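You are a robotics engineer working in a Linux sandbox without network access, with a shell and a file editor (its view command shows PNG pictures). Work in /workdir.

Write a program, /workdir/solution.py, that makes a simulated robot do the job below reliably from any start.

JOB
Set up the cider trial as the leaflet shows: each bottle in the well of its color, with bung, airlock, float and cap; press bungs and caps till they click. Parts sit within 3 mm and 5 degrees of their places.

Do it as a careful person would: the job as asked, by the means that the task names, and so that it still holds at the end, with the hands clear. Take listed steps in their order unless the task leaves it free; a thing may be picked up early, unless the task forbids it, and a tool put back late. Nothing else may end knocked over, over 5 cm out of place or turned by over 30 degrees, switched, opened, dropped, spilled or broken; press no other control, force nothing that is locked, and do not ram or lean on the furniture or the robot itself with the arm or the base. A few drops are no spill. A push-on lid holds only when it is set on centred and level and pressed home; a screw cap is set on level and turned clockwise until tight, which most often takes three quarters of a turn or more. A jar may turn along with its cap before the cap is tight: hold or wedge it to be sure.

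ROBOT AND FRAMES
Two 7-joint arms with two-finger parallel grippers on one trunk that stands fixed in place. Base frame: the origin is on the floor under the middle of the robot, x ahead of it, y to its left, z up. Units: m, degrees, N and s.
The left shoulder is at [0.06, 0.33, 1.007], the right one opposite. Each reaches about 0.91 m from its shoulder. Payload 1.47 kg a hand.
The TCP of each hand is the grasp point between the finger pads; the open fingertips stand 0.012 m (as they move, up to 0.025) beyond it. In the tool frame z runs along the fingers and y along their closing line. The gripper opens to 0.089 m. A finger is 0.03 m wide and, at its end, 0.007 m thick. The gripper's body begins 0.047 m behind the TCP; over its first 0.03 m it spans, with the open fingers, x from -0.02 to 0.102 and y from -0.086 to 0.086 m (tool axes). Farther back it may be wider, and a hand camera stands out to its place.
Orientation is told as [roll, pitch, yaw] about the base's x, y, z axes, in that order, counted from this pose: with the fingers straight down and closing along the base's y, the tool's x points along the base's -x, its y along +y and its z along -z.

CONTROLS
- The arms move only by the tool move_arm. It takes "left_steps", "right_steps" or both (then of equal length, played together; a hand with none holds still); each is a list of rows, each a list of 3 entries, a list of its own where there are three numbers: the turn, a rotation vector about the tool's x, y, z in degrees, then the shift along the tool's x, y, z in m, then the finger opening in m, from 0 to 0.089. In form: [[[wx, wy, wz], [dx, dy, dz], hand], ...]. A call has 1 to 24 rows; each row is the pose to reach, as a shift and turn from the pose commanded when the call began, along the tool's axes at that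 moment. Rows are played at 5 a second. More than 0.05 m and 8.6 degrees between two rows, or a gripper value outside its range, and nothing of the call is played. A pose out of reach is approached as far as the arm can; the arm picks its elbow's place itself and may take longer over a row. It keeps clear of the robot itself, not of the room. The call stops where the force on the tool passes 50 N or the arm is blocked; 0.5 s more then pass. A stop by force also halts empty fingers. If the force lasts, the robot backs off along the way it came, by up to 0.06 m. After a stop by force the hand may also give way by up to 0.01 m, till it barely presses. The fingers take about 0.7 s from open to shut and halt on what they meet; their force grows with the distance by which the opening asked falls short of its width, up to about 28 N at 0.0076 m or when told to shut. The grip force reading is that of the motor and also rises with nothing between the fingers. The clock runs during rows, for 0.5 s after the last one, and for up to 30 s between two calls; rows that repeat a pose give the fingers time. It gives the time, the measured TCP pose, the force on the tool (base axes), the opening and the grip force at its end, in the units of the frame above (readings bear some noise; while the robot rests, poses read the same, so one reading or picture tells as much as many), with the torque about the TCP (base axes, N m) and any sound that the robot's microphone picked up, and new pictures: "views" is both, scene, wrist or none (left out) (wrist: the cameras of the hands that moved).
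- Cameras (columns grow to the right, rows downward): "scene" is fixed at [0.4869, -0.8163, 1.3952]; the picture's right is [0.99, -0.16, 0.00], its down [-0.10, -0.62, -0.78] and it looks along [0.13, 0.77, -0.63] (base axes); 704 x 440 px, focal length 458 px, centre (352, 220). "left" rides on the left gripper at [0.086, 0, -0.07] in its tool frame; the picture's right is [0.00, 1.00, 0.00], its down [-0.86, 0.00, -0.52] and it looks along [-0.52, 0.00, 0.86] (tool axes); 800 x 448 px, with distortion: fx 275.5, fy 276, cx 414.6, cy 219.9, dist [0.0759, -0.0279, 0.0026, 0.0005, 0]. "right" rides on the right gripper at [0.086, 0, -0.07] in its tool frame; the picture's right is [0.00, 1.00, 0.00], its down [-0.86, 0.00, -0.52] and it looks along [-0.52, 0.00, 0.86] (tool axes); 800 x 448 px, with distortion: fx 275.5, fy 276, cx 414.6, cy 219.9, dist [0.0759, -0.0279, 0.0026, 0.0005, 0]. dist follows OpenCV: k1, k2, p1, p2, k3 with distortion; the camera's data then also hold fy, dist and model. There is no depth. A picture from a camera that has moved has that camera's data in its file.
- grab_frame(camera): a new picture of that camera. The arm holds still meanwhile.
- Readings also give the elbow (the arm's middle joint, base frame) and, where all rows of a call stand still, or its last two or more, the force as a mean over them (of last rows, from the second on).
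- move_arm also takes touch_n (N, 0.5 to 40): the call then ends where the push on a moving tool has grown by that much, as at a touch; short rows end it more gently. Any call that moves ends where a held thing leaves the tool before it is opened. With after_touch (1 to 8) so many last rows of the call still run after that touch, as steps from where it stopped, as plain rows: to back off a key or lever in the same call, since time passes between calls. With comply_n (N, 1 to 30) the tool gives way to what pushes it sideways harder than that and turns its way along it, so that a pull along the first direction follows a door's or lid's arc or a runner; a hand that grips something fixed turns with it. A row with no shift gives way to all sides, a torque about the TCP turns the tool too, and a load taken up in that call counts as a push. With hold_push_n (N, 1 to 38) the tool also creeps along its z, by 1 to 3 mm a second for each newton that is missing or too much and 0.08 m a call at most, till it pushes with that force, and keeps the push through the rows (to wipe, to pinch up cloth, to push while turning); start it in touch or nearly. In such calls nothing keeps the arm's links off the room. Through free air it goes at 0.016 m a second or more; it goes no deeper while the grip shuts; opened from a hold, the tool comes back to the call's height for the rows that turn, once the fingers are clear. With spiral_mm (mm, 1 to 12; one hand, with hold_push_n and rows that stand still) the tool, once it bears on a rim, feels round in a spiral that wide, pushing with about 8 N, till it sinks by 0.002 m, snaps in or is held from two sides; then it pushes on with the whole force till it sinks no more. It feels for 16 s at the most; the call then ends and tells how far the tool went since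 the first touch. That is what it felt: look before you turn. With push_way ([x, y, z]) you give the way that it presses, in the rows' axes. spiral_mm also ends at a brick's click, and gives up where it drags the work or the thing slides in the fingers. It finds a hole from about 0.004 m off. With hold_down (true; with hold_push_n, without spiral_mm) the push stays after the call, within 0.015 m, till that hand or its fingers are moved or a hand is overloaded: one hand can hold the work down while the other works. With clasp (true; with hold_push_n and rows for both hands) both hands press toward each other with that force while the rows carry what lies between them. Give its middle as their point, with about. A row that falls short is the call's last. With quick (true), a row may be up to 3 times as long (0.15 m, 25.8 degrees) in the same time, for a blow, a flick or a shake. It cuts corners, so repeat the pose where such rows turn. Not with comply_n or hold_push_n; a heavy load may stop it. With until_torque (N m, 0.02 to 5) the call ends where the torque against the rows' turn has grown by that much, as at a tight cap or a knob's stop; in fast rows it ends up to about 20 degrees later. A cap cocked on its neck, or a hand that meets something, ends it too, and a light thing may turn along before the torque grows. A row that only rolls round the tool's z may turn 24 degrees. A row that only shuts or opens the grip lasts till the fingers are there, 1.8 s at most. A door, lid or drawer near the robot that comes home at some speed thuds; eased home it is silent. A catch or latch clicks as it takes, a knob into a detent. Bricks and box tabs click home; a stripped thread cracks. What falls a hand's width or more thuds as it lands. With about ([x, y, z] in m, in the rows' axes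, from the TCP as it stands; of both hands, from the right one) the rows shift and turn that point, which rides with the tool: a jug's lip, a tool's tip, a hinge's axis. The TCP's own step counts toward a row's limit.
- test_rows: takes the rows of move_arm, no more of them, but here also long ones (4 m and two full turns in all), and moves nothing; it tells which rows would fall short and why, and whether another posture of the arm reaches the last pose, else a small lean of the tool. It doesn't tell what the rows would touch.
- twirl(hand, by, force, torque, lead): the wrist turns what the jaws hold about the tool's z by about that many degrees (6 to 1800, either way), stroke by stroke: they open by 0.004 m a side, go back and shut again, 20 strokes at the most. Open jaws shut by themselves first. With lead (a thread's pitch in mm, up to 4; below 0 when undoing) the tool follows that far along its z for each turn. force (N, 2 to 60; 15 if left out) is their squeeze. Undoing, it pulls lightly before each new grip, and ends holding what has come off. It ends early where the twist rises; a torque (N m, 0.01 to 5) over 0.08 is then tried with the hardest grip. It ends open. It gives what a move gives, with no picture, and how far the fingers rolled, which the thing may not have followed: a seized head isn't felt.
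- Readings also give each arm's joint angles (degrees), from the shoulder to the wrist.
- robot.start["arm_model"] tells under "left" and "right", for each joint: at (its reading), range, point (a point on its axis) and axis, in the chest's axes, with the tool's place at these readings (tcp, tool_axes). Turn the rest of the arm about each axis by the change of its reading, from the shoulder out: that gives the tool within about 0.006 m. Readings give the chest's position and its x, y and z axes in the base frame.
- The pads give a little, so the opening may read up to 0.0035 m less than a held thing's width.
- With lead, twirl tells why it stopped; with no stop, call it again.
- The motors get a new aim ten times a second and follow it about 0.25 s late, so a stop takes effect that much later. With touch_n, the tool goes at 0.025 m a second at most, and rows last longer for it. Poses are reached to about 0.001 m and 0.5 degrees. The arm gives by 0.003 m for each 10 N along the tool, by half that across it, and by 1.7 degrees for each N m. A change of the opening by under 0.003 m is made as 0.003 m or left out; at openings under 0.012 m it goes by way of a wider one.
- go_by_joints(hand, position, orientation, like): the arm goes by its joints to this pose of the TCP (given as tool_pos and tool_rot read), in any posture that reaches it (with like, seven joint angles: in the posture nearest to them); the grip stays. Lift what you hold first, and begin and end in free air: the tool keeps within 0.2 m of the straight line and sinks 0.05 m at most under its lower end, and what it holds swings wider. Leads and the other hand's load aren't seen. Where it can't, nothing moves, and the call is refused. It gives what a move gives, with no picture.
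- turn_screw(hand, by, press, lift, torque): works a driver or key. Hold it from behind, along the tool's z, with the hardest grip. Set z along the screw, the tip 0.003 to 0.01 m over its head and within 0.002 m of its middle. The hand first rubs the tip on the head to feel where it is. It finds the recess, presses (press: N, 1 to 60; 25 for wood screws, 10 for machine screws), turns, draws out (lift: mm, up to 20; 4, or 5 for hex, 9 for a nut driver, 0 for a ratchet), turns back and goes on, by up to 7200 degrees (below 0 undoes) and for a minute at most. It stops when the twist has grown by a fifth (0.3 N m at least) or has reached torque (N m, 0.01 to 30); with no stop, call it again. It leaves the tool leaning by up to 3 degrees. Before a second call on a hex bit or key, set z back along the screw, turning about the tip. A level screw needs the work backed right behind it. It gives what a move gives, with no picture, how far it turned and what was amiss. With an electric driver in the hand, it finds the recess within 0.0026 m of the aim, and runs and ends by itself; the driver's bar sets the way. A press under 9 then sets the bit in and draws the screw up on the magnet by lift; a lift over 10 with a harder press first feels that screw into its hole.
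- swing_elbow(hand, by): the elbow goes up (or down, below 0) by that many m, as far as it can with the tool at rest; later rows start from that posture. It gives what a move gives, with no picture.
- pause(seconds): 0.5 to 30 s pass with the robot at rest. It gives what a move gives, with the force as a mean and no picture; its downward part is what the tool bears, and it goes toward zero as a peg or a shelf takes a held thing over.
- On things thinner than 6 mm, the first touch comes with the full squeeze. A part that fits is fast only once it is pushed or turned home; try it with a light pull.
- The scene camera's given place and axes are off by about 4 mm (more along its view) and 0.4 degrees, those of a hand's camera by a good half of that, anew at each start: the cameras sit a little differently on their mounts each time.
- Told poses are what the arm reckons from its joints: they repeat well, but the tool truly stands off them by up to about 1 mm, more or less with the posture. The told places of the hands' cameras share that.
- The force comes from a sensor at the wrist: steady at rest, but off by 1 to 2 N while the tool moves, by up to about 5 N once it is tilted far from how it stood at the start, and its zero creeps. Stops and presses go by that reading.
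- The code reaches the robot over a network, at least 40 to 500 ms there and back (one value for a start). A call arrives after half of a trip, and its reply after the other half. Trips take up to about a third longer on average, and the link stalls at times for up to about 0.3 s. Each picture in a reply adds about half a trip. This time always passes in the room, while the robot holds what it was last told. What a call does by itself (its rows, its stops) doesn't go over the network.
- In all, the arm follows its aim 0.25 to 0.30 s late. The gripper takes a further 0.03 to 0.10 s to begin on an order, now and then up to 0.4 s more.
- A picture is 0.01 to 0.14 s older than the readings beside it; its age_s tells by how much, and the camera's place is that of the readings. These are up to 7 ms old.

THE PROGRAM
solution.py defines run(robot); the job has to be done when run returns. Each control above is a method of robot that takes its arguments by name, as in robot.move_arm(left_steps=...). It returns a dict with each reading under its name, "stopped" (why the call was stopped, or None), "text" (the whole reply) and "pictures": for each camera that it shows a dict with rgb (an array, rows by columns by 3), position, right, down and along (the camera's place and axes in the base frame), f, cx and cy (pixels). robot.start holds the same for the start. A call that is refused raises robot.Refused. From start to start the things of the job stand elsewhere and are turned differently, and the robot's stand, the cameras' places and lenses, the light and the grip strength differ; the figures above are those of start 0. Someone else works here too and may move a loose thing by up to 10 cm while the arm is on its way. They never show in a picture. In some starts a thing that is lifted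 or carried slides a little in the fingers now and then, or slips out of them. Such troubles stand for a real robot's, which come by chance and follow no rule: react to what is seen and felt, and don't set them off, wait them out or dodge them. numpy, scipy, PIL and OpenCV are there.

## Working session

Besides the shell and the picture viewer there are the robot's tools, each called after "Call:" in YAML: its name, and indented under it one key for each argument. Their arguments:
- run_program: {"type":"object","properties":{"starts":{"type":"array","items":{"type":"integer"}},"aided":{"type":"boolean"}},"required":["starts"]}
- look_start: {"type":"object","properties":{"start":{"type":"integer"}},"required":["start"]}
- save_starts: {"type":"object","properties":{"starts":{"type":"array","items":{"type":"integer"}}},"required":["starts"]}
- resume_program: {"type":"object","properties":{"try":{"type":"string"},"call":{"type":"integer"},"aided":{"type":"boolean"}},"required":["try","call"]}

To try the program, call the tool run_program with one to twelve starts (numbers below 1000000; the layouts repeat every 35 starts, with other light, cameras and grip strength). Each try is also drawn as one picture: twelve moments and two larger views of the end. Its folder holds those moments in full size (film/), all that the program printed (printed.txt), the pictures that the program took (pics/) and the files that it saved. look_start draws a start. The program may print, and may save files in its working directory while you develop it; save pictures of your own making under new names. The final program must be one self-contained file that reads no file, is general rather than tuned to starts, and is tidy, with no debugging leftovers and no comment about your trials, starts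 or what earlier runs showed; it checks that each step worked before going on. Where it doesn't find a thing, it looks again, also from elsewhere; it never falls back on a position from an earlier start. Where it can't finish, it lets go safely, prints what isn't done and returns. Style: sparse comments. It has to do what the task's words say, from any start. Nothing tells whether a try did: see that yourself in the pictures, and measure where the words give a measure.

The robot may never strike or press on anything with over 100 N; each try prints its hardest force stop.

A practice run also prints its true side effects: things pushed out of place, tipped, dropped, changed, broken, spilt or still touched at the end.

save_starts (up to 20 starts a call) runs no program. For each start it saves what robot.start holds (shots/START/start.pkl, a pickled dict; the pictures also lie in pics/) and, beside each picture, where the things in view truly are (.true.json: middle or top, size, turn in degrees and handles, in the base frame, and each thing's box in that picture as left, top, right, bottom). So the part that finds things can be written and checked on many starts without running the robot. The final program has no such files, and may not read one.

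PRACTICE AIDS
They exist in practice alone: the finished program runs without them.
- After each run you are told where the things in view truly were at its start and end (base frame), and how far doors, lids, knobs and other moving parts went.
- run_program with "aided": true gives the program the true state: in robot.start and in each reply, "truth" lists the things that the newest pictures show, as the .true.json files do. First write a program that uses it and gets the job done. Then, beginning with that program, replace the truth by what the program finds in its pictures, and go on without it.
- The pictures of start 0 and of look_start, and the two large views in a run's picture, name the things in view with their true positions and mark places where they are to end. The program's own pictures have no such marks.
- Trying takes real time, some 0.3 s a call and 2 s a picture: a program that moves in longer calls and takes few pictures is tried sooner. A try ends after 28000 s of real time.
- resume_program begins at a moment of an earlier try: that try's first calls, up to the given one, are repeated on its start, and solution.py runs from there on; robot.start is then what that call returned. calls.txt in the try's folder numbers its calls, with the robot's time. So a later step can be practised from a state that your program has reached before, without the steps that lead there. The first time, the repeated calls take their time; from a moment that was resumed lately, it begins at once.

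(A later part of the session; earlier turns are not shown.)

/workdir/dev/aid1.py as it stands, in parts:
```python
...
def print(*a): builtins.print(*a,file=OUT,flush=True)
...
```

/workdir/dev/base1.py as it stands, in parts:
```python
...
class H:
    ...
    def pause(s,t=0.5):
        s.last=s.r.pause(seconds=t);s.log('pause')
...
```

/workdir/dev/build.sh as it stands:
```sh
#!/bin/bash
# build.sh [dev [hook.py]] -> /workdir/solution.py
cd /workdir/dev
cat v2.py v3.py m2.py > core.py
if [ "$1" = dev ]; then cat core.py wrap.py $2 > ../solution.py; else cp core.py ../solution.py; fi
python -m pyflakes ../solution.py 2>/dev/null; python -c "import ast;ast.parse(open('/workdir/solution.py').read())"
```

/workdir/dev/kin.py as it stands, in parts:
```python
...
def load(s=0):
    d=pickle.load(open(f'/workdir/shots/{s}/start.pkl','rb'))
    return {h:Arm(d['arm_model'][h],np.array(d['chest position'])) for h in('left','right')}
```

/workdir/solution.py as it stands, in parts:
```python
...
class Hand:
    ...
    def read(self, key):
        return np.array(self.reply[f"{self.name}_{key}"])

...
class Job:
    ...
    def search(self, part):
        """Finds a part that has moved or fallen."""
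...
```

```bash
cd /workdir/dev; ./build.sh; cp ../solution.py final_042.py; awk 'length>120' ../solution.py; wc -l ../solution.py; python - <<'E'
import ast,re
src=open('/workdir/solution.py').read();t=ast.parse(src)
names=[n.name for n in ast.walk(t) if isinstance(n,(ast.FunctionDef,ast.ClassDef))]+[x.id for n in t.body if isinstance(n,ast.Assign) for x in ast.walk(n.targets[0]) if isinstance(x,ast.Name)]
print('unused:',[n for n in set(names) if len(re.findall(r'\b'+n+r'\b',src))<2])
for f in ast.walk(t):
    if isinstance(f,ast.FunctionDef):
        st={x.id for x in ast.walk(f) if isinstance(x,ast.Name) and isinstance(x.ctx,ast.Store)}|{a.arg for a in f.args.args}
        ld={x.id for x in ast.walk(f) if isinstance(x,ast.Name) and isinstance(x.ctx,ast.Load)}
        u=st-ld-{'_','self'}
        if u: print(f.name,u)
print(re.findall(r'#.*',src)); print([l for l in src.splitlines() if re.search(r'open\(|truth|pickle|trial|debug',l)])
E
```

```text
1587 ../solution.py
unused: ['run']
['# Moving', '# Finding things', '# Planning', '# Handling', '# It is in after all: the bottle has come up with it.']
['"""Sets up the cider trial: a bottle in the well of its colour, then bung, airlock, float and cap.']
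```

Call:
run_program:
  starts: [300,301,302,303,304,305,306,307,308,309,310,311]

```text
start 300: the program ran to its end; ended at 787 s after 425 calls; force stops 0; side effects: none; picture: runs/042_start300/film.png
truly, at the start (base frame, m): soapstone block middle [0.689, -0.021, 0.757], turned -119.0 degrees; red label bottle middle [0.698, 0.335, 0.815], turned -90.0 degrees; airlock middle [0.595, -0.28, 0.789], turned -90.0 degrees; airlock float middle [0.595, -0.345, 0.769], turned -90.0 degrees; yellow label bottle middle [0.788, 0.335, 0.815], turned -90.0 degrees; airlock middle [0.685, -0.28, 0.789], turned -90.0 degrees; airlock float middle [0.685, -0.345, 0.769], turned -90.0 degrees; green label bottle middle [0.608, 0.335, 0.815], turned -90.0 degrees; airlock middle [0.775, -0.28, 0.789], turned -90.0 degrees; airlock float middle [0.775, -0.345, 0.769], turned -90.0 degrees; rubber bung middle [0.608, 0.24, 0.762], turned -90.0 degrees; dust cap middle [0.595, -0.411, 0.754], turned -90.0 degrees; rubber bung middle [0.698, 0.24, 0.762], turned -90.0 degrees; dust cap middle [0.685, -0.411, 0.754], turned -90.0 degrees; rubber bung middle [0.788, 0.24, 0.762], turned -90.0 degrees; dust cap middle [0.775, -0.411, 0.754], turned -90.0 degrees
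truly, at the end (base frame, m): soapstone block middle [0.689, -0.021, 0.757], turned -119.0 degrees; red label bottle middle [0.73, 0.054, 0.816], turned -112.0 degrees; airlock middle [0.73, 0.054, 0.911], turned -66.0 degrees; airlock float middle [0.73, 0.053, 0.92], turned -58.0 degrees; yellow label bottle middle [0.69, -0.021, 0.816], turned -119.0 degrees; airlock middle [0.688, -0.022, 0.912], turned -67.0 degrees; airlock float middle [0.687, -0.022, 0.921], turned -66.0 degrees; green label bottle middle [0.648, -0.096, 0.816], turned -126.0 degrees; airlock middle [0.648, -0.097, 0.911], turned -72.0 degrees; airlock float middle [0.648, -0.098, 0.92], turned -75.0 degrees; rubber bung middle [0.648, -0.096, 0.882], turned -114.0 degrees; dust cap middle [0.73, 0.054, 0.949], turned -48.0 degrees; rubber bung middle [0.69, -0.021, 0.883], turned -109.0 degrees; dust cap middle [0.687, -0.022, 0.95], turned -55.0 degrees; rubber bung middle [0.73, 0.054, 0.882], turned -103.0 degrees; dust cap middle [0.648, -0.097, 0.949], turned -62.0 degrees
The cap: it is not where it was.

start 301: the program ran to its end; ended at 794 s after 413 calls; force stops 0; side effects: none; picture: runs/042_start301/film.png
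truly, at the start (base frame, m): soapstone block middle [0.693, 0.006, 0.757], turned -91.0 degrees; red label bottle middle [0.682, 0.37, 0.815], turned -91.0 degrees; airlock middle [0.59, -0.3, 0.789], turned -89.0 degrees; airlock float middle [0.591, -0.365, 0.769], turned -89.0 degrees; yellow label bottle middle [0.772, 0.37, 0.815], turned -91.0 degrees; airlock middle [0.68, -0.298, 0.789], turned -89.0 degrees; airlock float middle [0.681, -0.363, 0.769], turned -89.0 degrees; green label bottle middle [0.592, 0.371, 0.815], turned -91.0 degrees; airlock middle [0.77, -0.297, 0.789], turned -89.0 degrees; airlock float middle [0.771, -0.362, 0.769], turned -89.0 degrees; rubber bung middle [0.591, 0.276, 0.762], turned -91.0 degrees; dust cap middle [0.592, -0.431, 0.754], turned -89.0 degrees; rubber bung middle [0.681, 0.275, 0.762], turned -91.0 degrees; dust cap middle [0.682, -0.429, 0.754], turned -89.0 degrees; rubber bung middle [0.771, 0.275, 0.762], turned -91.0 degrees; dust cap middle [0.772, -0.428, 0.754], turned -89.0 degrees
truly, at the end (base frame, m): soapstone block middle [0.693, 0.006, 0.757], turned -91.0 degrees; red label bottle middle [0.696, 0.092, 0.816], turned -115.0 degrees; airlock middle [0.696, 0.092, 0.911], turned -58.0 degrees; airlock float middle [0.696, 0.091, 0.92], turned -50.0 degrees; yellow label bottle middle [0.693, 0.006, 0.816], turned -122.0 degrees; airlock middle [0.693, 0.007, 0.912], turned -64.0 degrees; airlock float middle [0.692, 0.008, 0.92], turned -56.0 degrees; green label bottle middle [0.691, -0.078, 0.816], turned -128.0 degrees; airlock middle [0.691, -0.079, 0.911], turned -70.0 degrees; airlock float middle [0.692, -0.079, 0.92], turned -62.0 degrees; rubber bung middle [0.691, -0.078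, 0.882], turned -117.0 degrees; dust cap middle [0.696, 0.092, 0.949], turned -44.0 degrees; rubber bung middle [0.693, 0.007, 0.882], turned -113.0 degrees; dust cap middle [0.692, 0.008, 0.949], turned -52.0 degrees; rubber bung middle [0.696, 0.092, 0.882], turned -107.0 degrees; dust cap middle [0.691, -0.079, 0.949], turned -58.0 degrees

start 302: the program ran to its end; ended at 828 s after 333 calls; force stops 0; side effects: trial bottle2 broken; picture: runs/042_start302/film.png
truly, at the start (base frame, m): soapstone block middle [0.815, -0.072, 0.757], turned -79.0 degrees; red label bottle middle [0.705, 0.337, 0.815], turned -100.0 degrees; airlock middle [0.589, -0.281, 0.789], turned -90.0 degrees; airlock float middle [0.589, -0.346, 0.769], turned -90.0 degrees; yellow label bottle middle [0.793, 0.322, 0.815], turned -100.0 degrees; airlock middle [0.679, -0.281, 0.789], turned -90.0 degrees; airlock float middle [0.679, -0.346, 0.769], turned -90.0 degrees; green label bottle middle [0.616, 0.352, 0.815], turned -100.0 degrees; airlock middle [0.769, -0.282, 0.789], turned -90.0 degrees; airlock float middle [0.769, -0.347, 0.769], turned -90.0 degrees; rubber bung middle [0.6, 0.259, 0.762], turned -100.0 degrees; dust cap middle [0.589, -0.412, 0.754], turned -90.0 degrees; rubber bung middle [0.689, 0.244, 0.762], turned -100.0 degrees; dust cap middle [0.679, -0.412, 0.754], turned -90.0 degrees; rubber bung middle [0.777, 0.229, 0.762], turned -100.0 degrees; dust cap middle [0.769, -0.413, 0.754], turned -90.0 degrees
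truly, at the end (base frame, m): soapstone block middle [0.815, -0.072, 0.757], turned -79.0 degrees; red label bottle middle [0.799, 0.012, 0.816], turned -124.0 degrees; airlock middle [0.589, -0.281, 0.789], turned -90.0 degrees; airlock float middle [0.589, -0.346, 0.769], turned -90.0 degrees; yellow label bottle middle [0.832, -0.154, 0.816], turned -137.0 degrees; airlock middle [0.679, -0.281, 0.789], turned -90.0 degrees; airlock float middle [0.679, -0.346, 0.769], turned -90.0 degrees; green label bottle middle [-1.167, -11.889, -59.997], turned 82.0 degrees; airlock middle [0.769, -0.282, 0.789], turned -90.0 degrees; airlock float middle [0.769, -0.347, 0.769], turned -90.0 degrees; rubber bung middle [0.617, 0.256, 0.763], turned -114.0 degrees; dust cap middle [0.589, -0.412, 0.754], turned -90.0 degrees; rubber bung middle [0.689, 0.244, 0.762], turned -100.0 degrees; dust cap middle [0.679, -0.412, 0.754], turned -90.0 degrees; rubber bung middle [0.777, 0.229, 0.762], turned -100.0 degrees; dust cap middle [0.769, -0.413, 0.754], turned -90.0 degrees
The bottle: it slipped out of the fingers.
The bottle: it was not found.
The bottle: it was not found.
The bottle: it was not found.
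The bottle: it was not found.
The bottle: it was not found.
The bottle: it was not found.
Stopped, as a bottle is lost and may lie in the way.
Not done in well 1: bung, airlock, float, cap.
Not done in well 2: bottle, bung, airlock, float, cap.
Not done in well 3: bung, airlock, float, cap.

start 303: the program ran to its end; ended at 849 s after 454 calls; force stops 0; side effects: none; picture: runs/042_start303/film.png
truly, at the start (base frame, m): soapstone block middle [0.77, 0.003, 0.757], turned -67.0 degrees; red label bottle middle [0.687, 0.362, 0.815], turned -95.0 degrees; airlock middle [0.592, -0.28, 0.789], turned -90.0 degrees; airlock float middle [0.592, -0.345, 0.769], turned -90.0 degrees; yellow label bottle middle [0.777, 0.355, 0.815], turned -95.0 degrees; airlock middle [0.682, -0.281, 0.789], turned -90.0 degrees; airlock float middle [0.682, -0.346, 0.769], turned -90.0 degrees; green label bottle middle [0.598, 0.369, 0.815], turned -95.0 degrees; airlock middle [0.772, -0.281, 0.789], turned -90.0 degrees; airlock float middle [0.772, -0.346, 0.769], turned -90.0 degrees; rubber bung middle [0.59, 0.274, 0.762], turned -95.0 degrees; dust cap middle [0.592, -0.411, 0.754], turned -90.0 degrees; rubber bung middle [0.68, 0.267, 0.762], turned -95.0 degrees; dust cap middle [0.682, -0.412, 0.754], turned -90.0 degrees; rubber bung middle [0.77, 0.26, 0.762], turned -95.0 degrees; dust cap middle [0.772, -0.412, 0.754], turned -90.0 degrees
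truly, at the end (base frame, m): soapstone block middle [0.771, 0.003, 0.757], turned -67.0 degrees; red label bottle middle [0.737, 0.081, 0.816], turned -117.0 degrees; airlock middle [0.737, 0.081, 0.911], turned -64.0 degrees; airlock float middle [0.738, 0.081, 0.92], turned -62.0 degrees; yellow label bottle middle [0.771, 0.003, 0.816], turned -121.0 degrees; airlock middle [0.771, 0.003, 0.912], turned -70.0 degrees; airlock float middle [0.77, 0.004, 0.92], turned -62.0 degrees; green label bottle middle [0.805, -0.076, 0.816], turned -131.0 degrees; airlock middle [0.805, -0.076, 0.911], turned -82.0 degrees; airlock float middle [0.806, -0.075, 0.92], turned -59.0 degrees; rubber bung middle [0.805, -0.076, 0.882], turned -123.0 degrees; dust cap middle [0.737, 0.081, 0.949], turned -49.0 degrees; rubber bung middle [0.771, 0.003, 0.882], turned -113.0 degrees; dust cap middle [0.771, 0.003, 0.949], turned 28.0 degrees; rubber bung middle [0.737, 0.081, 0.882], turned -109.0 degrees; dust cap middle [0.805, -0.076, 0.949], turned -63.0 degrees
The float: it is not where it was.
The cap: it slipped out of the fingers.

start 304: the program ran to its end; ended at 819 s after 408 calls; force stops 0; side effects: none; picture: runs/042_start304/film.png
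truly, at the start (base frame, m): soapstone block middle [0.697, 0.02, 0.757], turned -67.0 degrees; red label bottle middle [0.68, 0.362, 0.815], turned -95.0 degrees; airlock middle [0.587, -0.319, 0.789], turned -87.0 degrees; airlock float middle [0.59, -0.384, 0.769], turned -87.0 degrees; yellow label bottle middle [0.77, 0.354, 0.815], turned -95.0 degrees; airlock middle [0.677, -0.315, 0.789], turned -87.0 degrees; airlock float middle [0.68, -0.38, 0.769], turned -87.0 degrees; green label bottle middle [0.59, 0.369, 0.815], turned -95.0 degrees; airlock middle [0.767, -0.311, 0.789], turned -87.0 degrees; airlock float middle [0.77, -0.376, 0.769], turned -87.0 degrees; rubber bung middle [0.582, 0.274, 0.762], turned -95.0 degrees; dust cap middle [0.593, -0.45, 0.754], turned -87.0 degrees; rubber bung middle [0.672, 0.267, 0.762], turned -95.0 degrees; dust cap middle [0.683, -0.446, 0.754], turned -87.0 degrees; rubber bung middle [0.762, 0.26, 0.762], turned -95.0 degrees; dust cap middle [0.773, -0.442, 0.754], turned -87.0 degrees
truly, at the end (base frame, m): soapstone block middle [0.697, 0.02, 0.757], turned -67.0 degrees; red label bottle middle [0.664, 0.098, 0.816], turned -120.0 degrees; airlock middle [0.664, 0.098, 0.911], turned -53.0 degrees; airlock float middle [0.664, 0.099, 0.92], turned -41.0 degrees; yellow label bottle middle [0.697, 0.02, 0.816], turned -124.0 degrees; airlock middle [0.697, 0.02, 0.911], turned -61.0 degrees; airlock float middle [0.697, 0.02, 0.92], turned -51.0 degrees; green label bottle middle [0.73, -0.059, 0.816], turned -129.0 degrees; airlock middle [0.73, -0.059, 0.911], turned -67.0 degrees; airlock float middle [0.731, -0.058, 0.92], turned -59.0 degrees; rubber bung middle [0.73, -0.059, 0.882], turned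 -119.0 degrees; dust cap middle [0.664, 0.098, 0.949], turned -40.0 degrees; rubber bung middle [0.697, 0.02, 0.882], turned -109.0 degrees; dust cap middle [0.697, 0.02, 0.949], turned -47.0 degrees; rubber bung middle [0.664, 0.098, 0.882], turned -105.0 degrees; dust cap middle [0.73, -0.058, 0.949], turned -57.0 degrees

start 305: the program ran to its end; ended at 931 s after 407 calls; force stops 1, the hardest at 50 N; side effects: none; picture: runs/042_start305/film.png
truly, at the start (base frame, m): soapstone block middle [0.693, -0.017, 0.757], turned -62.0 degrees; red label bottle middle [0.69, 0.335, 0.815], turned -93.0 degrees; airlock middle [0.595, -0.28, 0.789], turned -90.0 degrees; airlock float middle [0.595, -0.345, 0.769], turned -90.0 degrees; yellow label bottle middle [0.78, 0.33, 0.815], turned -93.0 degrees; airlock middle [0.685, -0.28, 0.789], turned -90.0 degrees; airlock float middle [0.685, -0.345, 0.769], turned -90.0 degrees; green label bottle middle [0.6, 0.34, 0.815], turned -93.0 degrees; airlock middle [0.775, -0.28, 0.789], turned -90.0 degrees; airlock float middle [0.775, -0.345, 0.769], turned -90.0 degrees; rubber bung middle [0.595, 0.245, 0.762], turned -93.0 degrees; dust cap middle [0.595, -0.411, 0.754], turned -90.0 degrees; rubber bung middle [0.684, 0.24, 0.762], turned -93.0 degrees; dust cap middle [0.685, -0.411, 0.754], turned -90.0 degrees; rubber bung middle [0.774, 0.235, 0.762], turned -93.0 degrees; dust cap middle [0.775, -0.411, 0.754], turned -90.0 degrees
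truly, at the end (base frame, m): soapstone block middle [0.693, -0.017, 0.757], turned -62.0 degrees; red label bottle middle [0.653, 0.057, 0.816], turned -119.0 degrees; airlock middle [0.653, 0.057, 0.911], turned -63.0 degrees; airlock float middle [0.653, 0.056, 0.92], turned -59.0 degrees; yellow label bottle middle [0.694, -0.017, 0.816], turned -123.0 degrees; airlock middle [0.693, -0.016, 0.912], turned -69.0 degrees; airlock float middle [0.693, -0.015, 0.92], turned -64.0 degrees; green label bottle middle [0.733, -0.092, 0.816], turned -126.0 degrees; airlock middle [0.733, -0.092, 0.911], turned -75.0 degrees; airlock float middle [0.733, -0.092, 0.92], turned -73.0 degrees; rubber bung middle [0.733, -0.092, 0.882], turned -117.0 degrees; dust cap middle [0.653, 0.057, 0.949], turned -47.0 degrees; rubber bung middle [0.694, -0.017, 0.882], turned -114.0 degrees; dust cap middle [0.693, -0.016, 0.949], turned -56.0 degrees; rubber bung middle [0.653, 0.057, 0.882], turned -110.0 degrees; dust cap middle [0.733, -0.092, 0.949], turned -64.0 degrees

start 306: the program ran to its end; ended at 763 s after 425 calls; force stops 0; side effects: none; picture: runs/042_start306/film.png
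truly, at the start (base frame, m): soapstone block middle [0.748, -0.023, 0.757], turned -92.0 degrees; red label bottle middle [0.674, 0.34, 0.815], turned -82.0 degrees; airlock middle [0.595, -0.28, 0.789], turned -90.0 degrees; airlock float middle [0.595, -0.345, 0.769], turned -90.0 degrees; yellow label bottle middle [0.763, 0.352, 0.815], turned -82.0 degrees; airlock middle [0.685, -0.28, 0.789], turned -90.0 degrees; airlock float middle [0.685, -0.345, 0.769], turned -90.0 degrees; green label bottle middle [0.585, 0.328, 0.815], turned -82.0 degrees; airlock middle [0.775, -0.28, 0.789], turned -90.0 degrees; airlock float middle [0.775, -0.345, 0.769], turned -90.0 degrees; rubber bung middle [0.598, 0.234, 0.762], turned -82.0 degrees; dust cap middle [0.595, -0.411, 0.754], turned -90.0 degrees; rubber bung middle [0.687, 0.246, 0.762], turned -82.0 degrees; dust cap middle [0.685, -0.411, 0.754], turned -90.0 degrees; rubber bung middle [0.776, 0.258, 0.762], turned -82.0 degrees; dust cap middle [0.775, -0.411, 0.754], turned -90.0 degrees
truly, at the end (base frame, m): soapstone block middle [0.748, -0.023, 0.757], turned -92.0 degrees; red label bottle middle [0.751, 0.062, 0.816], turned -104.0 degrees; airlock middle [0.75, 0.062, 0.911], turned -66.0 degrees; airlock float middle [0.75, 0.061, 0.92], turned -58.0 degrees; yellow label bottle middle [0.748, -0.023, 0.816], turned -111.0 degrees; airlock middle [0.748, -0.024, 0.911], turned -71.0 degrees; airlock float middle [0.748, -0.024, 0.92], turned -65.0 degrees; green label bottle middle [0.745, -0.107, 0.816], turned -117.0 degrees; airlock middle [0.745, -0.107, 0.911], turned -76.0 degrees; airlock float middle [0.745, -0.108, 0.92], turned -72.0 degrees; rubber bung middle [0.745, -0.107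, 0.882], turned -106.0 degrees; dust cap middle [0.75, 0.062, 0.949], turned -51.0 degrees; rubber bung middle [0.748, -0.023, 0.882], turned -102.0 degrees; dust cap middle [0.748, -0.024, 0.949], turned -57.0 degrees; rubber bung middle [0.751, 0.062, 0.882], turned -97.0 degrees; dust cap middle [0.745, -0.107, 0.949], turned -65.0 degrees
The float: it is not where it was.

start 307: the program ran to its end; ended at 865 s after 451 calls; force stops 0; side effects: none; picture: runs/042_start307/film.png
truly, at the start (base frame, m): soapstone block middle [0.787, -0.015, 0.757], turned -95.0 degrees; red label bottle middle [0.697, 0.349, 0.815], turned -100.0 degrees; airlock middle [0.585, -0.304, 0.789], turned -88.0 degrees; airlock float middle [0.587, -0.369, 0.769], turned -88.0 degrees; yellow label bottle middle [0.786, 0.333, 0.815], turned -100.0 degrees; airlock middle [0.675, -0.301, 0.789], turned -88.0 degrees; airlock float middle [0.677, -0.366, 0.769], turned -88.0 degrees; green label bottle middle [0.609, 0.365, 0.815], turned -100.0 degrees; airlock middle [0.765, -0.298, 0.789], turned -88.0 degrees; airlock float middle [0.767, -0.363, 0.769], turned -88.0 degrees; rubber bung middle [0.592, 0.272, 0.762], turned -100.0 degrees; dust cap middle [0.59, -0.435, 0.754], turned -88.0 degrees; rubber bung middle [0.68, 0.256, 0.762], turned -100.0 degrees; dust cap middle [0.679, -0.432, 0.754], turned -88.0 degrees; rubber bung middle [0.769, 0.24, 0.762], turned -100.0 degrees; dust cap middle [0.769, -0.429, 0.754], turned -88.0 degrees
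truly, at the end (base frame, m): soapstone block middle [0.787, -0.015, 0.757], turned -95.0 degrees; red label bottle middle [0.795, 0.071, 0.816], turned -121.0 degrees; airlock middle [0.795, 0.07, 0.911], turned -62.0 degrees; airlock float middle [0.796, 0.07, 0.92], turned -52.0 degrees; yellow label bottle middle [0.788, -0.015, 0.816], turned -126.0 degrees; airlock middle [0.788, -0.013, 0.912], turned -69.0 degrees; airlock float middle [0.788, -0.012, 0.92], turned -62.0 degrees; green label bottle middle [0.78, -0.099, 0.816], turned -135.0 degrees; airlock middle [0.78, -0.099, 0.912], turned -72.0 degrees; airlock float middle [0.78, -0.099, 0.92], turned -67.0 degrees; rubber bung middle [0.78, -0.099, 0.882], turned -126.0 degrees; dust cap middle [0.795, 0.07, 0.949], turned -18.0 degrees; rubber bung middle [0.788, -0.014, 0.882], turned -119.0 degrees; dust cap middle [0.787, -0.013, 0.949], turned -52.0 degrees; rubber bung middle [0.795, 0.071, 0.882], turned -113.0 degrees; dust cap middle [0.78, -0.099, 0.949], turned -59.0 degrees
The cap: the arm did not get through.

start 308: the program ran to its end; ended at 906 s after 403 calls; force stops 1, the hardest at 50 N; side effects: none; picture: runs/042_start308/film.png
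truly, at the start (base frame, m): soapstone block middle [0.684, -0.078, 0.757], turned -107.0 degrees; red label bottle middle [0.68, 0.333, 0.815], turned -85.0 degrees; airlock middle [0.595, -0.28, 0.789], turned -90.0 degrees; airlock float middle [0.595, -0.345, 0.769], turned -90.0 degrees; yellow label bottle middle [0.769, 0.341, 0.815], turned -85.0 degrees; airlock middle [0.685, -0.28, 0.789], turned -90.0 degrees; airlock float middle [0.685, -0.345, 0.769], turned -90.0 degrees; green label bottle middle [0.59, 0.325, 0.815], turned -85.0 degrees; airlock middle [0.775, -0.28, 0.789], turned -90.0 degrees; airlock float middle [0.775, -0.345, 0.769], turned -90.0 degrees; rubber bung middle [0.599, 0.23, 0.762], turned -85.0 degrees; dust cap middle [0.595, -0.411, 0.754], turned -90.0 degrees; rubber bung middle [0.689, 0.238, 0.762], turned -85.0 degrees; dust cap middle [0.685, -0.411, 0.754], turned -90.0 degrees; rubber bung middle [0.778, 0.247, 0.762], turned -85.0 degrees; dust cap middle [0.775, -0.411, 0.754], turned -90.0 degrees
truly, at the end (base frame, m): soapstone block middle [0.684, -0.079, 0.757], turned -107.0 degrees; red label bottle middle [0.71, 0.002, 0.816], turned -111.0 degrees; airlock middle [0.71, 0.001, 0.911], turned -67.0 degrees; airlock float middle [0.71, 0.0, 0.92], turned -62.0 degrees; yellow label bottle middle [0.684, -0.079, 0.816], turned -119.0 degrees; airlock middle [0.684, -0.078, 0.912], turned -73.0 degrees; airlock float middle [0.685, -0.077, 0.92], turned -66.0 degrees; green label bottle middle [0.659, -0.16, 0.816], turned -123.0 degrees; airlock middle [0.659, -0.16, 0.911], turned -78.0 degrees; airlock float middle [0.659, -0.161, 0.92], turned -77.0 degrees; rubber bung middle [0.659, -0.16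, 0.882], turned -114.0 degrees; dust cap middle [0.71, 0.001, 0.949], turned -51.0 degrees; rubber bung middle [0.684, -0.079, 0.882], turned -109.0 degrees; dust cap middle [0.684, -0.078, 0.949], turned -60.0 degrees; rubber bung middle [0.71, 0.002, 0.882], turned -104.0 degrees; dust cap middle [0.659, -0.16, 0.949], turned -67.0 degrees

start 309: the program ran to its end; ended at 989 s after 462 calls; force stops 0; side effects: none; picture: runs/042_start309/film.png
truly, at the start (base frame, m): soapstone block middle [0.73, -0.072, 0.757], turned -101.0 degrees; red label bottle middle [0.7, 0.355, 0.815], turned -94.0 degrees; airlock middle [0.597, -0.284, 0.789], turned -97.0 degrees; airlock float middle [0.59, -0.349, 0.769], turned -97.0 degrees; yellow label bottle middle [0.79, 0.349, 0.815], turned -94.0 degrees; airlock middle [0.687, -0.295, 0.789], turned -97.0 degrees; airlock float middle [0.679, -0.359, 0.769], turned -97.0 degrees; green label bottle middle [0.61, 0.362, 0.815], turned -94.0 degrees; airlock middle [0.776, -0.305, 0.789], turned -97.0 degrees; airlock float middle [0.769, -0.37, 0.769], turned -97.0 degrees; rubber bung middle [0.603, 0.267, 0.762], turned -94.0 degrees; dust cap middle [0.582, -0.414, 0.754], turned -97.0 degrees; rubber bung middle [0.693, 0.261, 0.762], turned -94.0 degrees; dust cap middle [0.671, -0.425, 0.754], turned -97.0 degrees; rubber bung middle [0.783, 0.254, 0.762], turned -94.0 degrees; dust cap middle [0.761, -0.436, 0.754], turned -97.0 degrees
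truly, at the end (base frame, m): soapstone block middle [0.73, -0.072, 0.757], turned -101.0 degrees; red label bottle middle [0.747, 0.011, 0.816], turned -122.0 degrees; airlock middle [0.747, 0.011, 0.911], turned -75.0 degrees; airlock float middle [0.748, 0.013, 0.92], turned -69.0 degrees; yellow label bottle middle [0.731, -0.072, 0.816], turned -127.0 degrees; airlock middle [0.731, -0.072, 0.912], turned -80.0 degrees; airlock float middle [0.73, -0.07, 0.92], turned -75.0 degrees; green label bottle middle [0.713, -0.156, 0.816], turned -135.0 degrees; airlock middle [0.713, -0.156, 0.911], turned -85.0 degrees; airlock float middle [0.714, -0.155, 0.92], turned -80.0 degrees; rubber bung middle [0.713, -0.156, 0.882], turned -124.0 degrees; dust cap middle [0.747, 0.011, 0.949], turned 0.0 degrees; rubber bung middle [0.731, -0.072, 0.882], turned -118.0 degrees; dust cap middle [0.731, -0.072, 0.949], turned -67.0 degrees; rubber bung middle [0.747, 0.011, 0.882], turned -113.0 degrees; dust cap middle [0.713, -0.156, 0.949], turned -73.0 degrees
The bottle: it cannot be set in as it is held.
The bottle: it cannot be set in as it is held.
The bottle: it cannot be set in as it is held.
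The cap: it is not where it was.

start 310: the program ran to its end; ended at 776 s after 415 calls; force stops 0; side effects: none; picture: runs/042_start310/film.png
truly, at the start (base frame, m): soapstone block middle [0.745, -0.038, 0.757], turned -110.0 degrees; red label bottle middle [0.656, 0.356, 0.815], turned -87.0 degrees; airlock middle [0.595, -0.28, 0.789], turned -90.0 degrees; airlock float middle [0.595, -0.345, 0.769], turned -90.0 degrees; yellow label bottle middle [0.746, 0.361, 0.815], turned -87.0 degrees; airlock middle [0.685, -0.28, 0.789], turned -90.0 degrees; airlock float middle [0.685, -0.345, 0.769], turned -90.0 degrees; green label bottle middle [0.566, 0.352, 0.815], turned -87.0 degrees; airlock middle [0.775, -0.28, 0.789], turned -90.0 degrees; airlock float middle [0.775, -0.345, 0.769], turned -90.0 degrees; rubber bung middle [0.571, 0.257, 0.762], turned -87.0 degrees; dust cap middle [0.595, -0.411, 0.754], turned -90.0 degrees; rubber bung middle [0.661, 0.261, 0.762], turned -87.0 degrees; dust cap middle [0.685, -0.411, 0.754], turned -90.0 degrees; rubber bung middle [0.751, 0.266, 0.762], turned -87.0 degrees; dust cap middle [0.775, -0.411, 0.754], turned -90.0 degrees
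truly, at the end (base frame, m): soapstone block middle [0.745, -0.038, 0.757], turned -110.0 degrees; red label bottle middle [0.774, 0.041, 0.816], turned -112.0 degrees; airlock middle [0.774, 0.042, 0.911], turned -68.0 degrees; airlock float middle [0.774, 0.041, 0.92], turned -61.0 degrees; yellow label bottle middle [0.745, -0.038, 0.816], turned -118.0 degrees; airlock middle [0.745, -0.038, 0.911], turned -72.0 degrees; airlock float middle [0.746, -0.04, 0.92], turned -74.0 degrees; green label bottle middle [0.715, -0.118, 0.816], turned -124.0 degrees; airlock middle [0.715, -0.119, 0.911], turned -76.0 degrees; airlock float middle [0.715, -0.119, 0.92], turned -71.0 degrees; rubber bung middle [0.715, -0.118, 0.882], turned -112.0 degrees; dust cap middle [0.774, 0.042, 0.949], turned -53.0 degrees; rubber bung middle [0.745, -0.038, 0.882], turned -107.0 degrees; dust cap middle [0.745, -0.038, 0.949], turned -58.0 degrees; rubber bung middle [0.774, 0.041, 0.882], turned -102.0 degrees; dust cap middle [0.715, -0.119, 0.949], turned -65.0 degrees

start 311: the program ran to its end; ended at 1298 s after 693 calls; force stops 0; side effects: none; picture: runs/042_start311/film.png
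truly, at the start (base frame, m): soapstone block middle [0.728, -0.072, 0.757], turned -73.0 degrees; red label bottle middle [0.711, 0.361, 0.815], turned -88.0 degrees; airlock middle [0.595, -0.28, 0.789], turned -90.0 degrees; airlock float middle [0.595, -0.345, 0.769], turned -90.0 degrees; yellow label bottle middle [0.801, 0.364, 0.815], turned -88.0 degrees; airlock middle [0.685, -0.28, 0.789], turned -90.0 degrees; airlock float middle [0.685, -0.345, 0.769], turned -90.0 degrees; green label bottle middle [0.621, 0.359, 0.815], turned -88.0 degrees; airlock middle [0.775, -0.28, 0.789], turned -90.0 degrees; airlock float middle [0.775, -0.345, 0.769], turned -90.0 degrees; rubber bung middle [0.623, 0.264, 0.762], turned -88.0 degrees; dust cap middle [0.595, -0.411, 0.754], turned -90.0 degrees; rubber bung middle [0.713, 0.266, 0.762], turned -88.0 degrees; dust cap middle [0.685, -0.411, 0.754], turned -90.0 degrees; rubber bung middle [0.803, 0.269, 0.762], turned -88.0 degrees; dust cap middle [0.775, -0.411, 0.754], turned -90.0 degrees
truly, at the end (base frame, m): soapstone block middle [0.728, -0.072, 0.757], turned -73.0 degrees; red label bottle middle [0.703, 0.009, 0.816], turned -117.0 degrees; airlock middle [0.703, 0.009, 0.912], turned -68.0 degrees; airlock float middle [0.703, 0.008, 0.92], turned 48.0 degrees; yellow label bottle middle [0.728, -0.071, 0.816], turned -122.0 degrees; airlock middle [0.727, -0.071, 0.911], turned -74.0 degrees; airlock float middle [0.728, -0.07, 0.92], turned -67.0 degrees; green label bottle middle [0.752, -0.153, 0.816], turned -126.0 degrees; airlock middle [0.752, -0.153, 0.911], turned -81.0 degrees; airlock float middle [0.752, -0.153, 0.92], turned 62.0 degrees; rubber bung middle [0.752, -0.153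, 0.882], turned -115.0 degrees; dust cap middle [0.703, 0.009, 0.949], turned -53.0 degrees; rubber bung middle [0.728, -0.071, 0.882], turned -114.0 degrees; dust cap middle [0.727, -0.071, 0.949], turned -62.0 degrees; rubber bung middle [0.703, 0.009, 0.882], turned -110.0 degrees; dust cap middle [0.752, -0.153, 0.949], turned -68.0 degrees
The float: it slipped out of the fingers.
The float: it slipped out of the fingers.
The float: it is not where it was.
The float: it is not where it was.
The float: it is not where it was.
The float: it is not where it was.
The float: it is not where it was.
The float: it slipped out of the fingers.
The cap: it is not where it was.
```

```bash
cd /workdir; ls runs/042_start302 runs/042_start302/film; ls runs/042_start302/pics | head -30 | tr '\n' ' '; sed -n 14,45p runs/042_start302/calls.txt | cut -c1-220
```

```text
runs/042_start302:
calls.txt
film
film.png
pics
printed.txt
solution.py

runs/042_start302/film:
00_0s.png
01_25s.png
02_70s.png
03_99s.png
04_138s.png
05_178s.png
06_260s.png
07_329s.png
08_413s.png
09_512s.png
10_720s.png
11_828s.png
000_left.json 000_left.png 000_right.json 000_right.png 000_scene.json 000_scene.png 007_right.json 007_right.png 009_right.json 009_right.png 012_right.json 012_right.png 016_left.json 016_left.png 019_left.json 019_left.png 021_left.json 021_left.png 024_left.json 024_left.png 026_left.json 026_left.png 028_left.json 028_left.png 035_left.json 035_left.png 038_left.json 038_left.png 040_left.json 040_left.png 14 31.6 s grab_frame
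15 34.8 s move_arm
16 35.0 s grab_frame
17 44.1 s move_arm
18 44.3 s grab_frame
19 46.1 s move_arm
20 46.5 s grab_frame
21 49.0 s move_arm
22 49.1 s grab_frame
23 51.0 s move_arm
24 55.2 s move_arm
25 57.0 s move_arm
26 58.9 s move_arm
27 59.1 s grab_frame
28 62.1 s move_arm
29 62.3 s grab_frame
30 65.1 s move_arm
31 65.3 s grab_frame
32 69.6 s move_arm
33 69.8 s grab_frame
34 76.3 s move_arm
35 76.5 s grab_frame
36 82.8 s move_arm
37 83.0 s grab_frame
38 90.3 s move_arm
39 91.8 s move_arm
40 92.0 s grab_frame
41 99.0 s move_arm
42 99.9 s move_arm
43 100.1 s grab_frame
44 107.2 s move_arm
45 110.7 s move_arm
```

View /workdir/runs/042_start302/film.png

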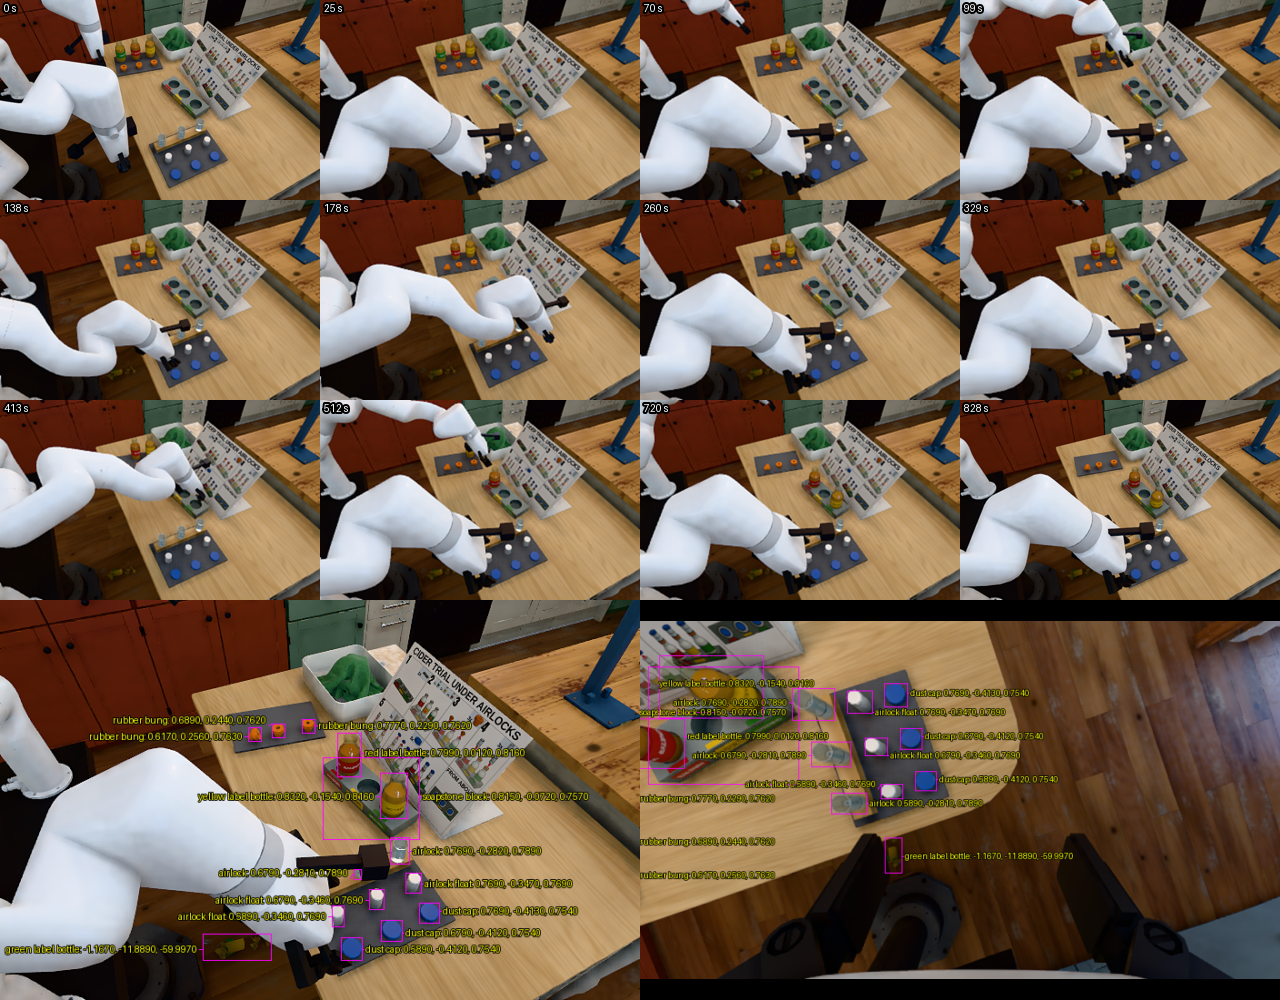

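```bash
cd /workdir; cat > solution.py <<'E'
def run(robot):
    s = robot.start
    print({k: s[k] for k in ('time_s', 'left_tool_pos', 'left_tool_rot', 'left_finger_gap', 'left_contact_force', 'stopped')}, s.get('heard'))
    for _ in range(4):
        r = robot.grab_frame(camera='scene')
        print([(t['name'], t['centre'], t['tilt']) for t in r['truth'] if 'green' in t['name']])
        robot.pause(seconds=0.5)
E
for r in 039_start56 040_start63; do python dev/lg.py $r 22 26 left bottle 2>/dev/null | cut -c1-200 || true; (cd dev; python lg.py $r 21 26 left bottle | cut -c1-200); done
```

```text
22 47.7 [0.5902 0.3713 0.8916] az5 t30 sl302 F [0.  0.  0.5] g 0.0336 [  5   4 -10 138   0   6   1] [0.592, 0.371, 0.815] 0  
23 49.8 [0.5969 0.3254 0.9403] az1 t30 sl286 F [0.1 0.  0.4] g 0.0 [  8   0  -8 135  -3  14   4] [0.598, 0.341, 0.816] 0  row 8 (left hand): the held thing left  
24 51.3 [0.5966 0.3256 0.9804] az1 t30 sl272 F [-0.2 -0.1  0.2] g 0.0437 [  8  -4  -7 132  -3  22   4] [0.598, 0.341, 0.815] 0  
25 53.2 [0.5808 0.2609 0.9552] az-7 t30 sl292 F [-0.3  0.   0.3] g 0.0889 [ 12  -4  -4 136  -1  17   1] [0.598, 0.341, 0.815] 0  
22 47.7 [0.5902 0.3713 0.8916] az5 t30 sl302 F [0.  0.  0.5] g 0.0336 [  5   4 -10 138   0   6   1] [0.592, 0.371, 0.815] 0  
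23 49.8 [0.5969 0.3254 0.9403] az1 t30 sl286 F [0.1 0.  0.4] g 0.0 [  8   0  -8 135  -3  14   4] [0.598, 0.341, 0.816] 0  row 8 (left hand): the held thing left  
24 51.3 [0.5966 0.3256 0.9804] az1 t30 sl272 F [-0.2 -0.1  0.2] g 0.0437 [  8  -4  -7 132  -3  22   4] [0.598, 0.341, 0.815] 0  
25 53.2 [0.5808 0.2609 0.9552] az-7 t30 sl292 F [-0.3  0.   0.3] g 0.0889 [ 12  -4  -4 136  -1  17   1] [0.598, 0.341, 0.815] 0  
22 48.8 [0.5883 0.325  0.891 ] az-1 t30 sl304 F [-0.1 -0.6  0.2] g 0.0337 [  5   4  -5 139   0   6  -1] [0.59, 0.325, 0.816] 0  
23 50.2 [0.5901 0.3017 0.9141] az-3 t30 sl297 F [ 0.2 -0.4  0.2] g 0.0 [  7   1  -4 137  -1  11   2] [0.59, 0.325, 0.815] 0  row 5 (left hand): the held thing left  
24 51.9 [0.5905 0.3013 0.954 ] az-3 t30 sl284 F [-0.1 -0.1 -0.2] g 0.0436 [  7  -3  -4 135  -2  18   2] [0.59, 0.325, 0.815] 0  
25 53.8 [0.5806 0.2384 0.9575] az-10 t30 sl287 F [ 0.1 -0.3  0.1] g 0.0889 [ 10  -4   0 135   0  18   0] [0.59, 0.325, 0.815] 0  
22 48.8 [0.5883 0.325  0.891 ] az-1 t30 sl304 F [-0.1 -0.6  0.2] g 0.0337 [  5   4  -5 139   0   6  -1] [0.59, 0.325, 0.816] 0  
23 50.2 [0.5901 0.3017 0.9141] az-3 t30 sl297 F [ 0.2 -0.4  0.2] g 0.0 [  7   1  -4 137  -1  11   2] [0.59, 0.325, 0.815] 0  row 5 (left hand): the held thing left  
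24 51.9 [0.5905 0.3013 0.954 ] az-3 t30 sl284 F [-0.1 -0.1 -0.2] g 0.0436 [  7  -3  -4 135  -2  18   2] [0.59, 0.325, 0.815] 0  
25 53.8 [0.5806 0.2384 0.9575] az-10 t30 sl287 F [ 0.1 -0.3  0.1] g 0.0889 [ 10  -4   0 135   0  18   0] [0.59, 0.325, 0.815] 0  
```

Call:
resume_program:
  try: "042_start302"
  call: 24
  aided: true

```text
start 302: the program ran to its end; ended at 61 s after 8 calls; force stops 0; side effects: trial bottle2 broken; picture: runs/043_start302/film.png
truly, at the start (base frame, m): soapstone block middle [0.815, -0.072, 0.757], turned -79.0 degrees; red label bottle middle [0.705, 0.337, 0.815], turned -100.0 degrees; airlock middle [0.589, -0.281, 0.789], turned -90.0 degrees; airlock float middle [0.589, -0.346, 0.769], turned -90.0 degrees; yellow label bottle middle [0.793, 0.322, 0.815], turned -100.0 degrees; airlock middle [0.679, -0.281, 0.789], turned -90.0 degrees; airlock float middle [0.679, -0.346, 0.769], turned -90.0 degrees; green label bottle middle [0.616, 0.352, 0.815], turned -100.0 degrees; airlock middle [0.769, -0.282, 0.789], turned -90.0 degrees; airlock float middle [0.769, -0.347, 0.769], turned -90.0 degrees; rubber bung middle [0.6, 0.259, 0.762], turned -100.0 degrees; dust cap middle [0.589, -0.412, 0.754], turned -90.0 degrees; rubber bung middle [0.689, 0.244, 0.762], turned -100.0 degrees; dust cap middle [0.679, -0.412, 0.754], turned -90.0 degrees; rubber bung middle [0.777, 0.229, 0.762], turned -100.0 degrees; dust cap middle [0.769, -0.413, 0.754], turned -90.0 degrees
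truly, at the end (base frame, m): soapstone block middle [0.815, -0.072, 0.757], turned -79.0 degrees; red label bottle middle [0.705, 0.338, 0.815], turned -100.0 degrees; airlock middle [0.589, -0.281, 0.789], turned -90.0 degrees; airlock float middle [0.589, -0.346, 0.769], turned -90.0 degrees; yellow label bottle middle [0.793, 0.322, 0.815], turned -100.0 degrees; airlock middle [0.679, -0.281, 0.789], turned -90.0 degrees; airlock float middle [0.679, -0.346, 0.769], turned -90.0 degrees; green label bottle middle [-1.167, -11.889, -59.997], turned 82.0 degrees; airlock middle [0.769, -0.282, 0.789], turned -90.0 degrees; airlock float middle [0.769, -0.347, 0.769], turned -90.0 degrees; rubber bung middle [0.617, 0.256, 0.763], turned -114.0 degrees; dust cap middle [0.589, -0.412, 0.754], turned -90.0 degrees; rubber bung middle [0.689, 0.244, 0.762], turned -100.0 degrees; dust cap middle [0.679, -0.412, 0.754], turned -90.0 degrees; rubber bung middle [0.777, 0.229, 0.762], turned -100.0 degrees; dust cap middle [0.769, -0.413, 0.754], turned -90.0 degrees
{'time_s': 55.2, 'left_tool_pos': [0.6157, 0.2218, 0.9417], 'left_tool_rot': [0.1, 30.0, 169.8], 'left_finger_gap': 0.0, 'left_contact_force': [-0.6, -0.2, 0.3], 'stopped': 'stopped in row 19 (left hand): the held thing left the tool; the commanded pose is now the measured one'} None
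[('green label bottle', [0.68, 0.161, 0.77], 95)]
[('green label bottle', [0.554, 0.034, 0.769], 90)]
[('green label bottle', [-1.167, -11.889, -59.997], 88)]
[('green label bottle', [-1.167, -11.889, -59.997], 88)]
```

```bash
cd /workdir; cp dev/final_042.py solution.py; cd dev; python - <<'E'
import glob,json,os,numpy as np
np.set_printoptions(suppress=True,precision=3)
r='/workdir/runs/042_start309'
T={int(l.split()[0]):l.split()[1] for l in open(r+'/calls.txt') if l[0].isdigit()}
F=sorted(glob.glob(r+'/pics/*.json'),key=lambda f:int(os.path.basename(f).split('_')[0]))
print(json.load(open(F[5])).keys())
for f in F[9:55]:
    j=json.load(open(f));print(os.path.basename(f)[:-5],np.array(j['position']),np.array(j['along']).round(2),end=' | ')
E
```

```text
dict_keys(['position', 'right', 'down', 'along', 'f', 'cx', 'cy', 'fy', 'dist', 'model', 'age_s'])
024_left [0.61  0.364 1.054] [-0.02  0.   -1.  ] | 026_left [0.647 0.364 1.026] [-0.02 -0.01 -1.  ] | 029_left [0.648 0.365 0.993] [-0.03 -0.   -1.  ] | 039_left [0.617 0.339 1.052] [-0.02  0.   -1.  ] | 041_left [0.656 0.34  1.026] [-0.02 -0.01 -1.  ] | 044_left [0.656 0.338 0.992] [-0.02  0.   -1.  ] | 055_left [0.618 0.338 1.052] [-0.02  0.   -1.  ] | 057_left [0.655 0.339 1.026] [-0.02  0.   -1.  ] | 060_left [0.655 0.339 0.994] [-0.02  0.   -1.  ] | 070_left [0.619 0.339 1.052] [-0.03 -0.   -1.  ] | 072_left [0.655 0.341 1.026] [-0.02 -0.   -1.  ] | 075_left [0.656 0.34  0.995] [-0.02 -0.   -1.  ] | 083_left [ 0.7   -0.145  1.041] [-0.02  0.01 -1.  ] | 093_left [ 0.699 -0.175  1.034] [-0.02  0.01 -1.  ] | 095_left [ 0.729 -0.137  1.033] [-0.01  0.02 -1.  ] | 100_left [0.79  0.349 1.052] [-0.02 -0.   -1.  ] | 102_left [0.827 0.348 1.026] [-0.02  0.   -1.  ] | 105_left [0.827 0.35  0.993] [-0.02 -0.   -1.  ] | 112_left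 [ 0.716 -0.062  1.039] [-0.02  0.01 -1.  ] | 122_left [ 0.717 -0.094  1.034] [-0.01  0.01 -1.  ] | 124_left [ 0.744 -0.05   1.033] [-0.02  0.01 -1.  ] | 127_left [0.7   0.355 1.051] [-0.03 -0.   -1.  ] | 130_left [0.736 0.357 1.026] [-0.02  0.   -1.  ] | 132_left [0.738 0.358 0.994] [-0.03 -0.   -1.  ] | 137_left [0.734 0.018 1.04 ] [-0.03  0.01 -1.  ] | 144_left [ 0.736 -0.011  1.033] [-0.02  0.01 -1.  ] | 146_left [0.757 0.033 1.034] [-0.02  0.01 -1.  ] | 148_left [0.601 0.267 0.943] [-0.02 -0.   -1.  ] | 150_left [0.631 0.265 0.922] [ 0.06 -0.   -1.  ] | 153_left [0.631 0.265 0.901] [ 0.06 -0.01 -1.  ] | 159_left [ 0.693 -0.139  1.058] [ 0.05 -0.04 -1.  ] | 168_left [ 0.699 -0.175  1.046] [-0.02  0.   -1.  ] | 170_left [ 0.73  -0.137  1.045] [-0.02  0.02 -1.  ] | 200_left [0.693 0.261 0.942] [-0.02 -0.   -1.  ] | 202_left [0.731 0.256 0.92 ] [-0.02  0.01 -1.  ] | 204_left [0.732 0.257 0.898] [-0.02 -0.   -1.  ] | 209_left [ 0.718 -0.062  1.055] [-0.02  0.01 -1.  ] | 217_left [ 0.718 -0.093  1.046] [-0.02  0.01 -1.  ] | 219_left [ 0.744 -0.051  1.045] [-0.02  0.01 -1.  ] | 245_left [0.781 0.253 0.944] [-0.02  0.   -1.  ] | 247_left [0.822 0.249 0.919] [-0.02  0.   -1.  ] | 249_left [0.821 0.251 0.898] [-0.03 -0.   -1.  ] | 254_left [0.733 0.018 1.055] [-0.03  0.01 -1.  ] | 261_left [ 0.737 -0.012  1.046] [-0.02  0.01 -1.  ] | 263_left [0.757 0.034 1.046] [-0.02  0.   -1.  ] | 292_right [ 0.597 -0.286  1.   ] [-0.02 -0.   -1.  ] | 
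```

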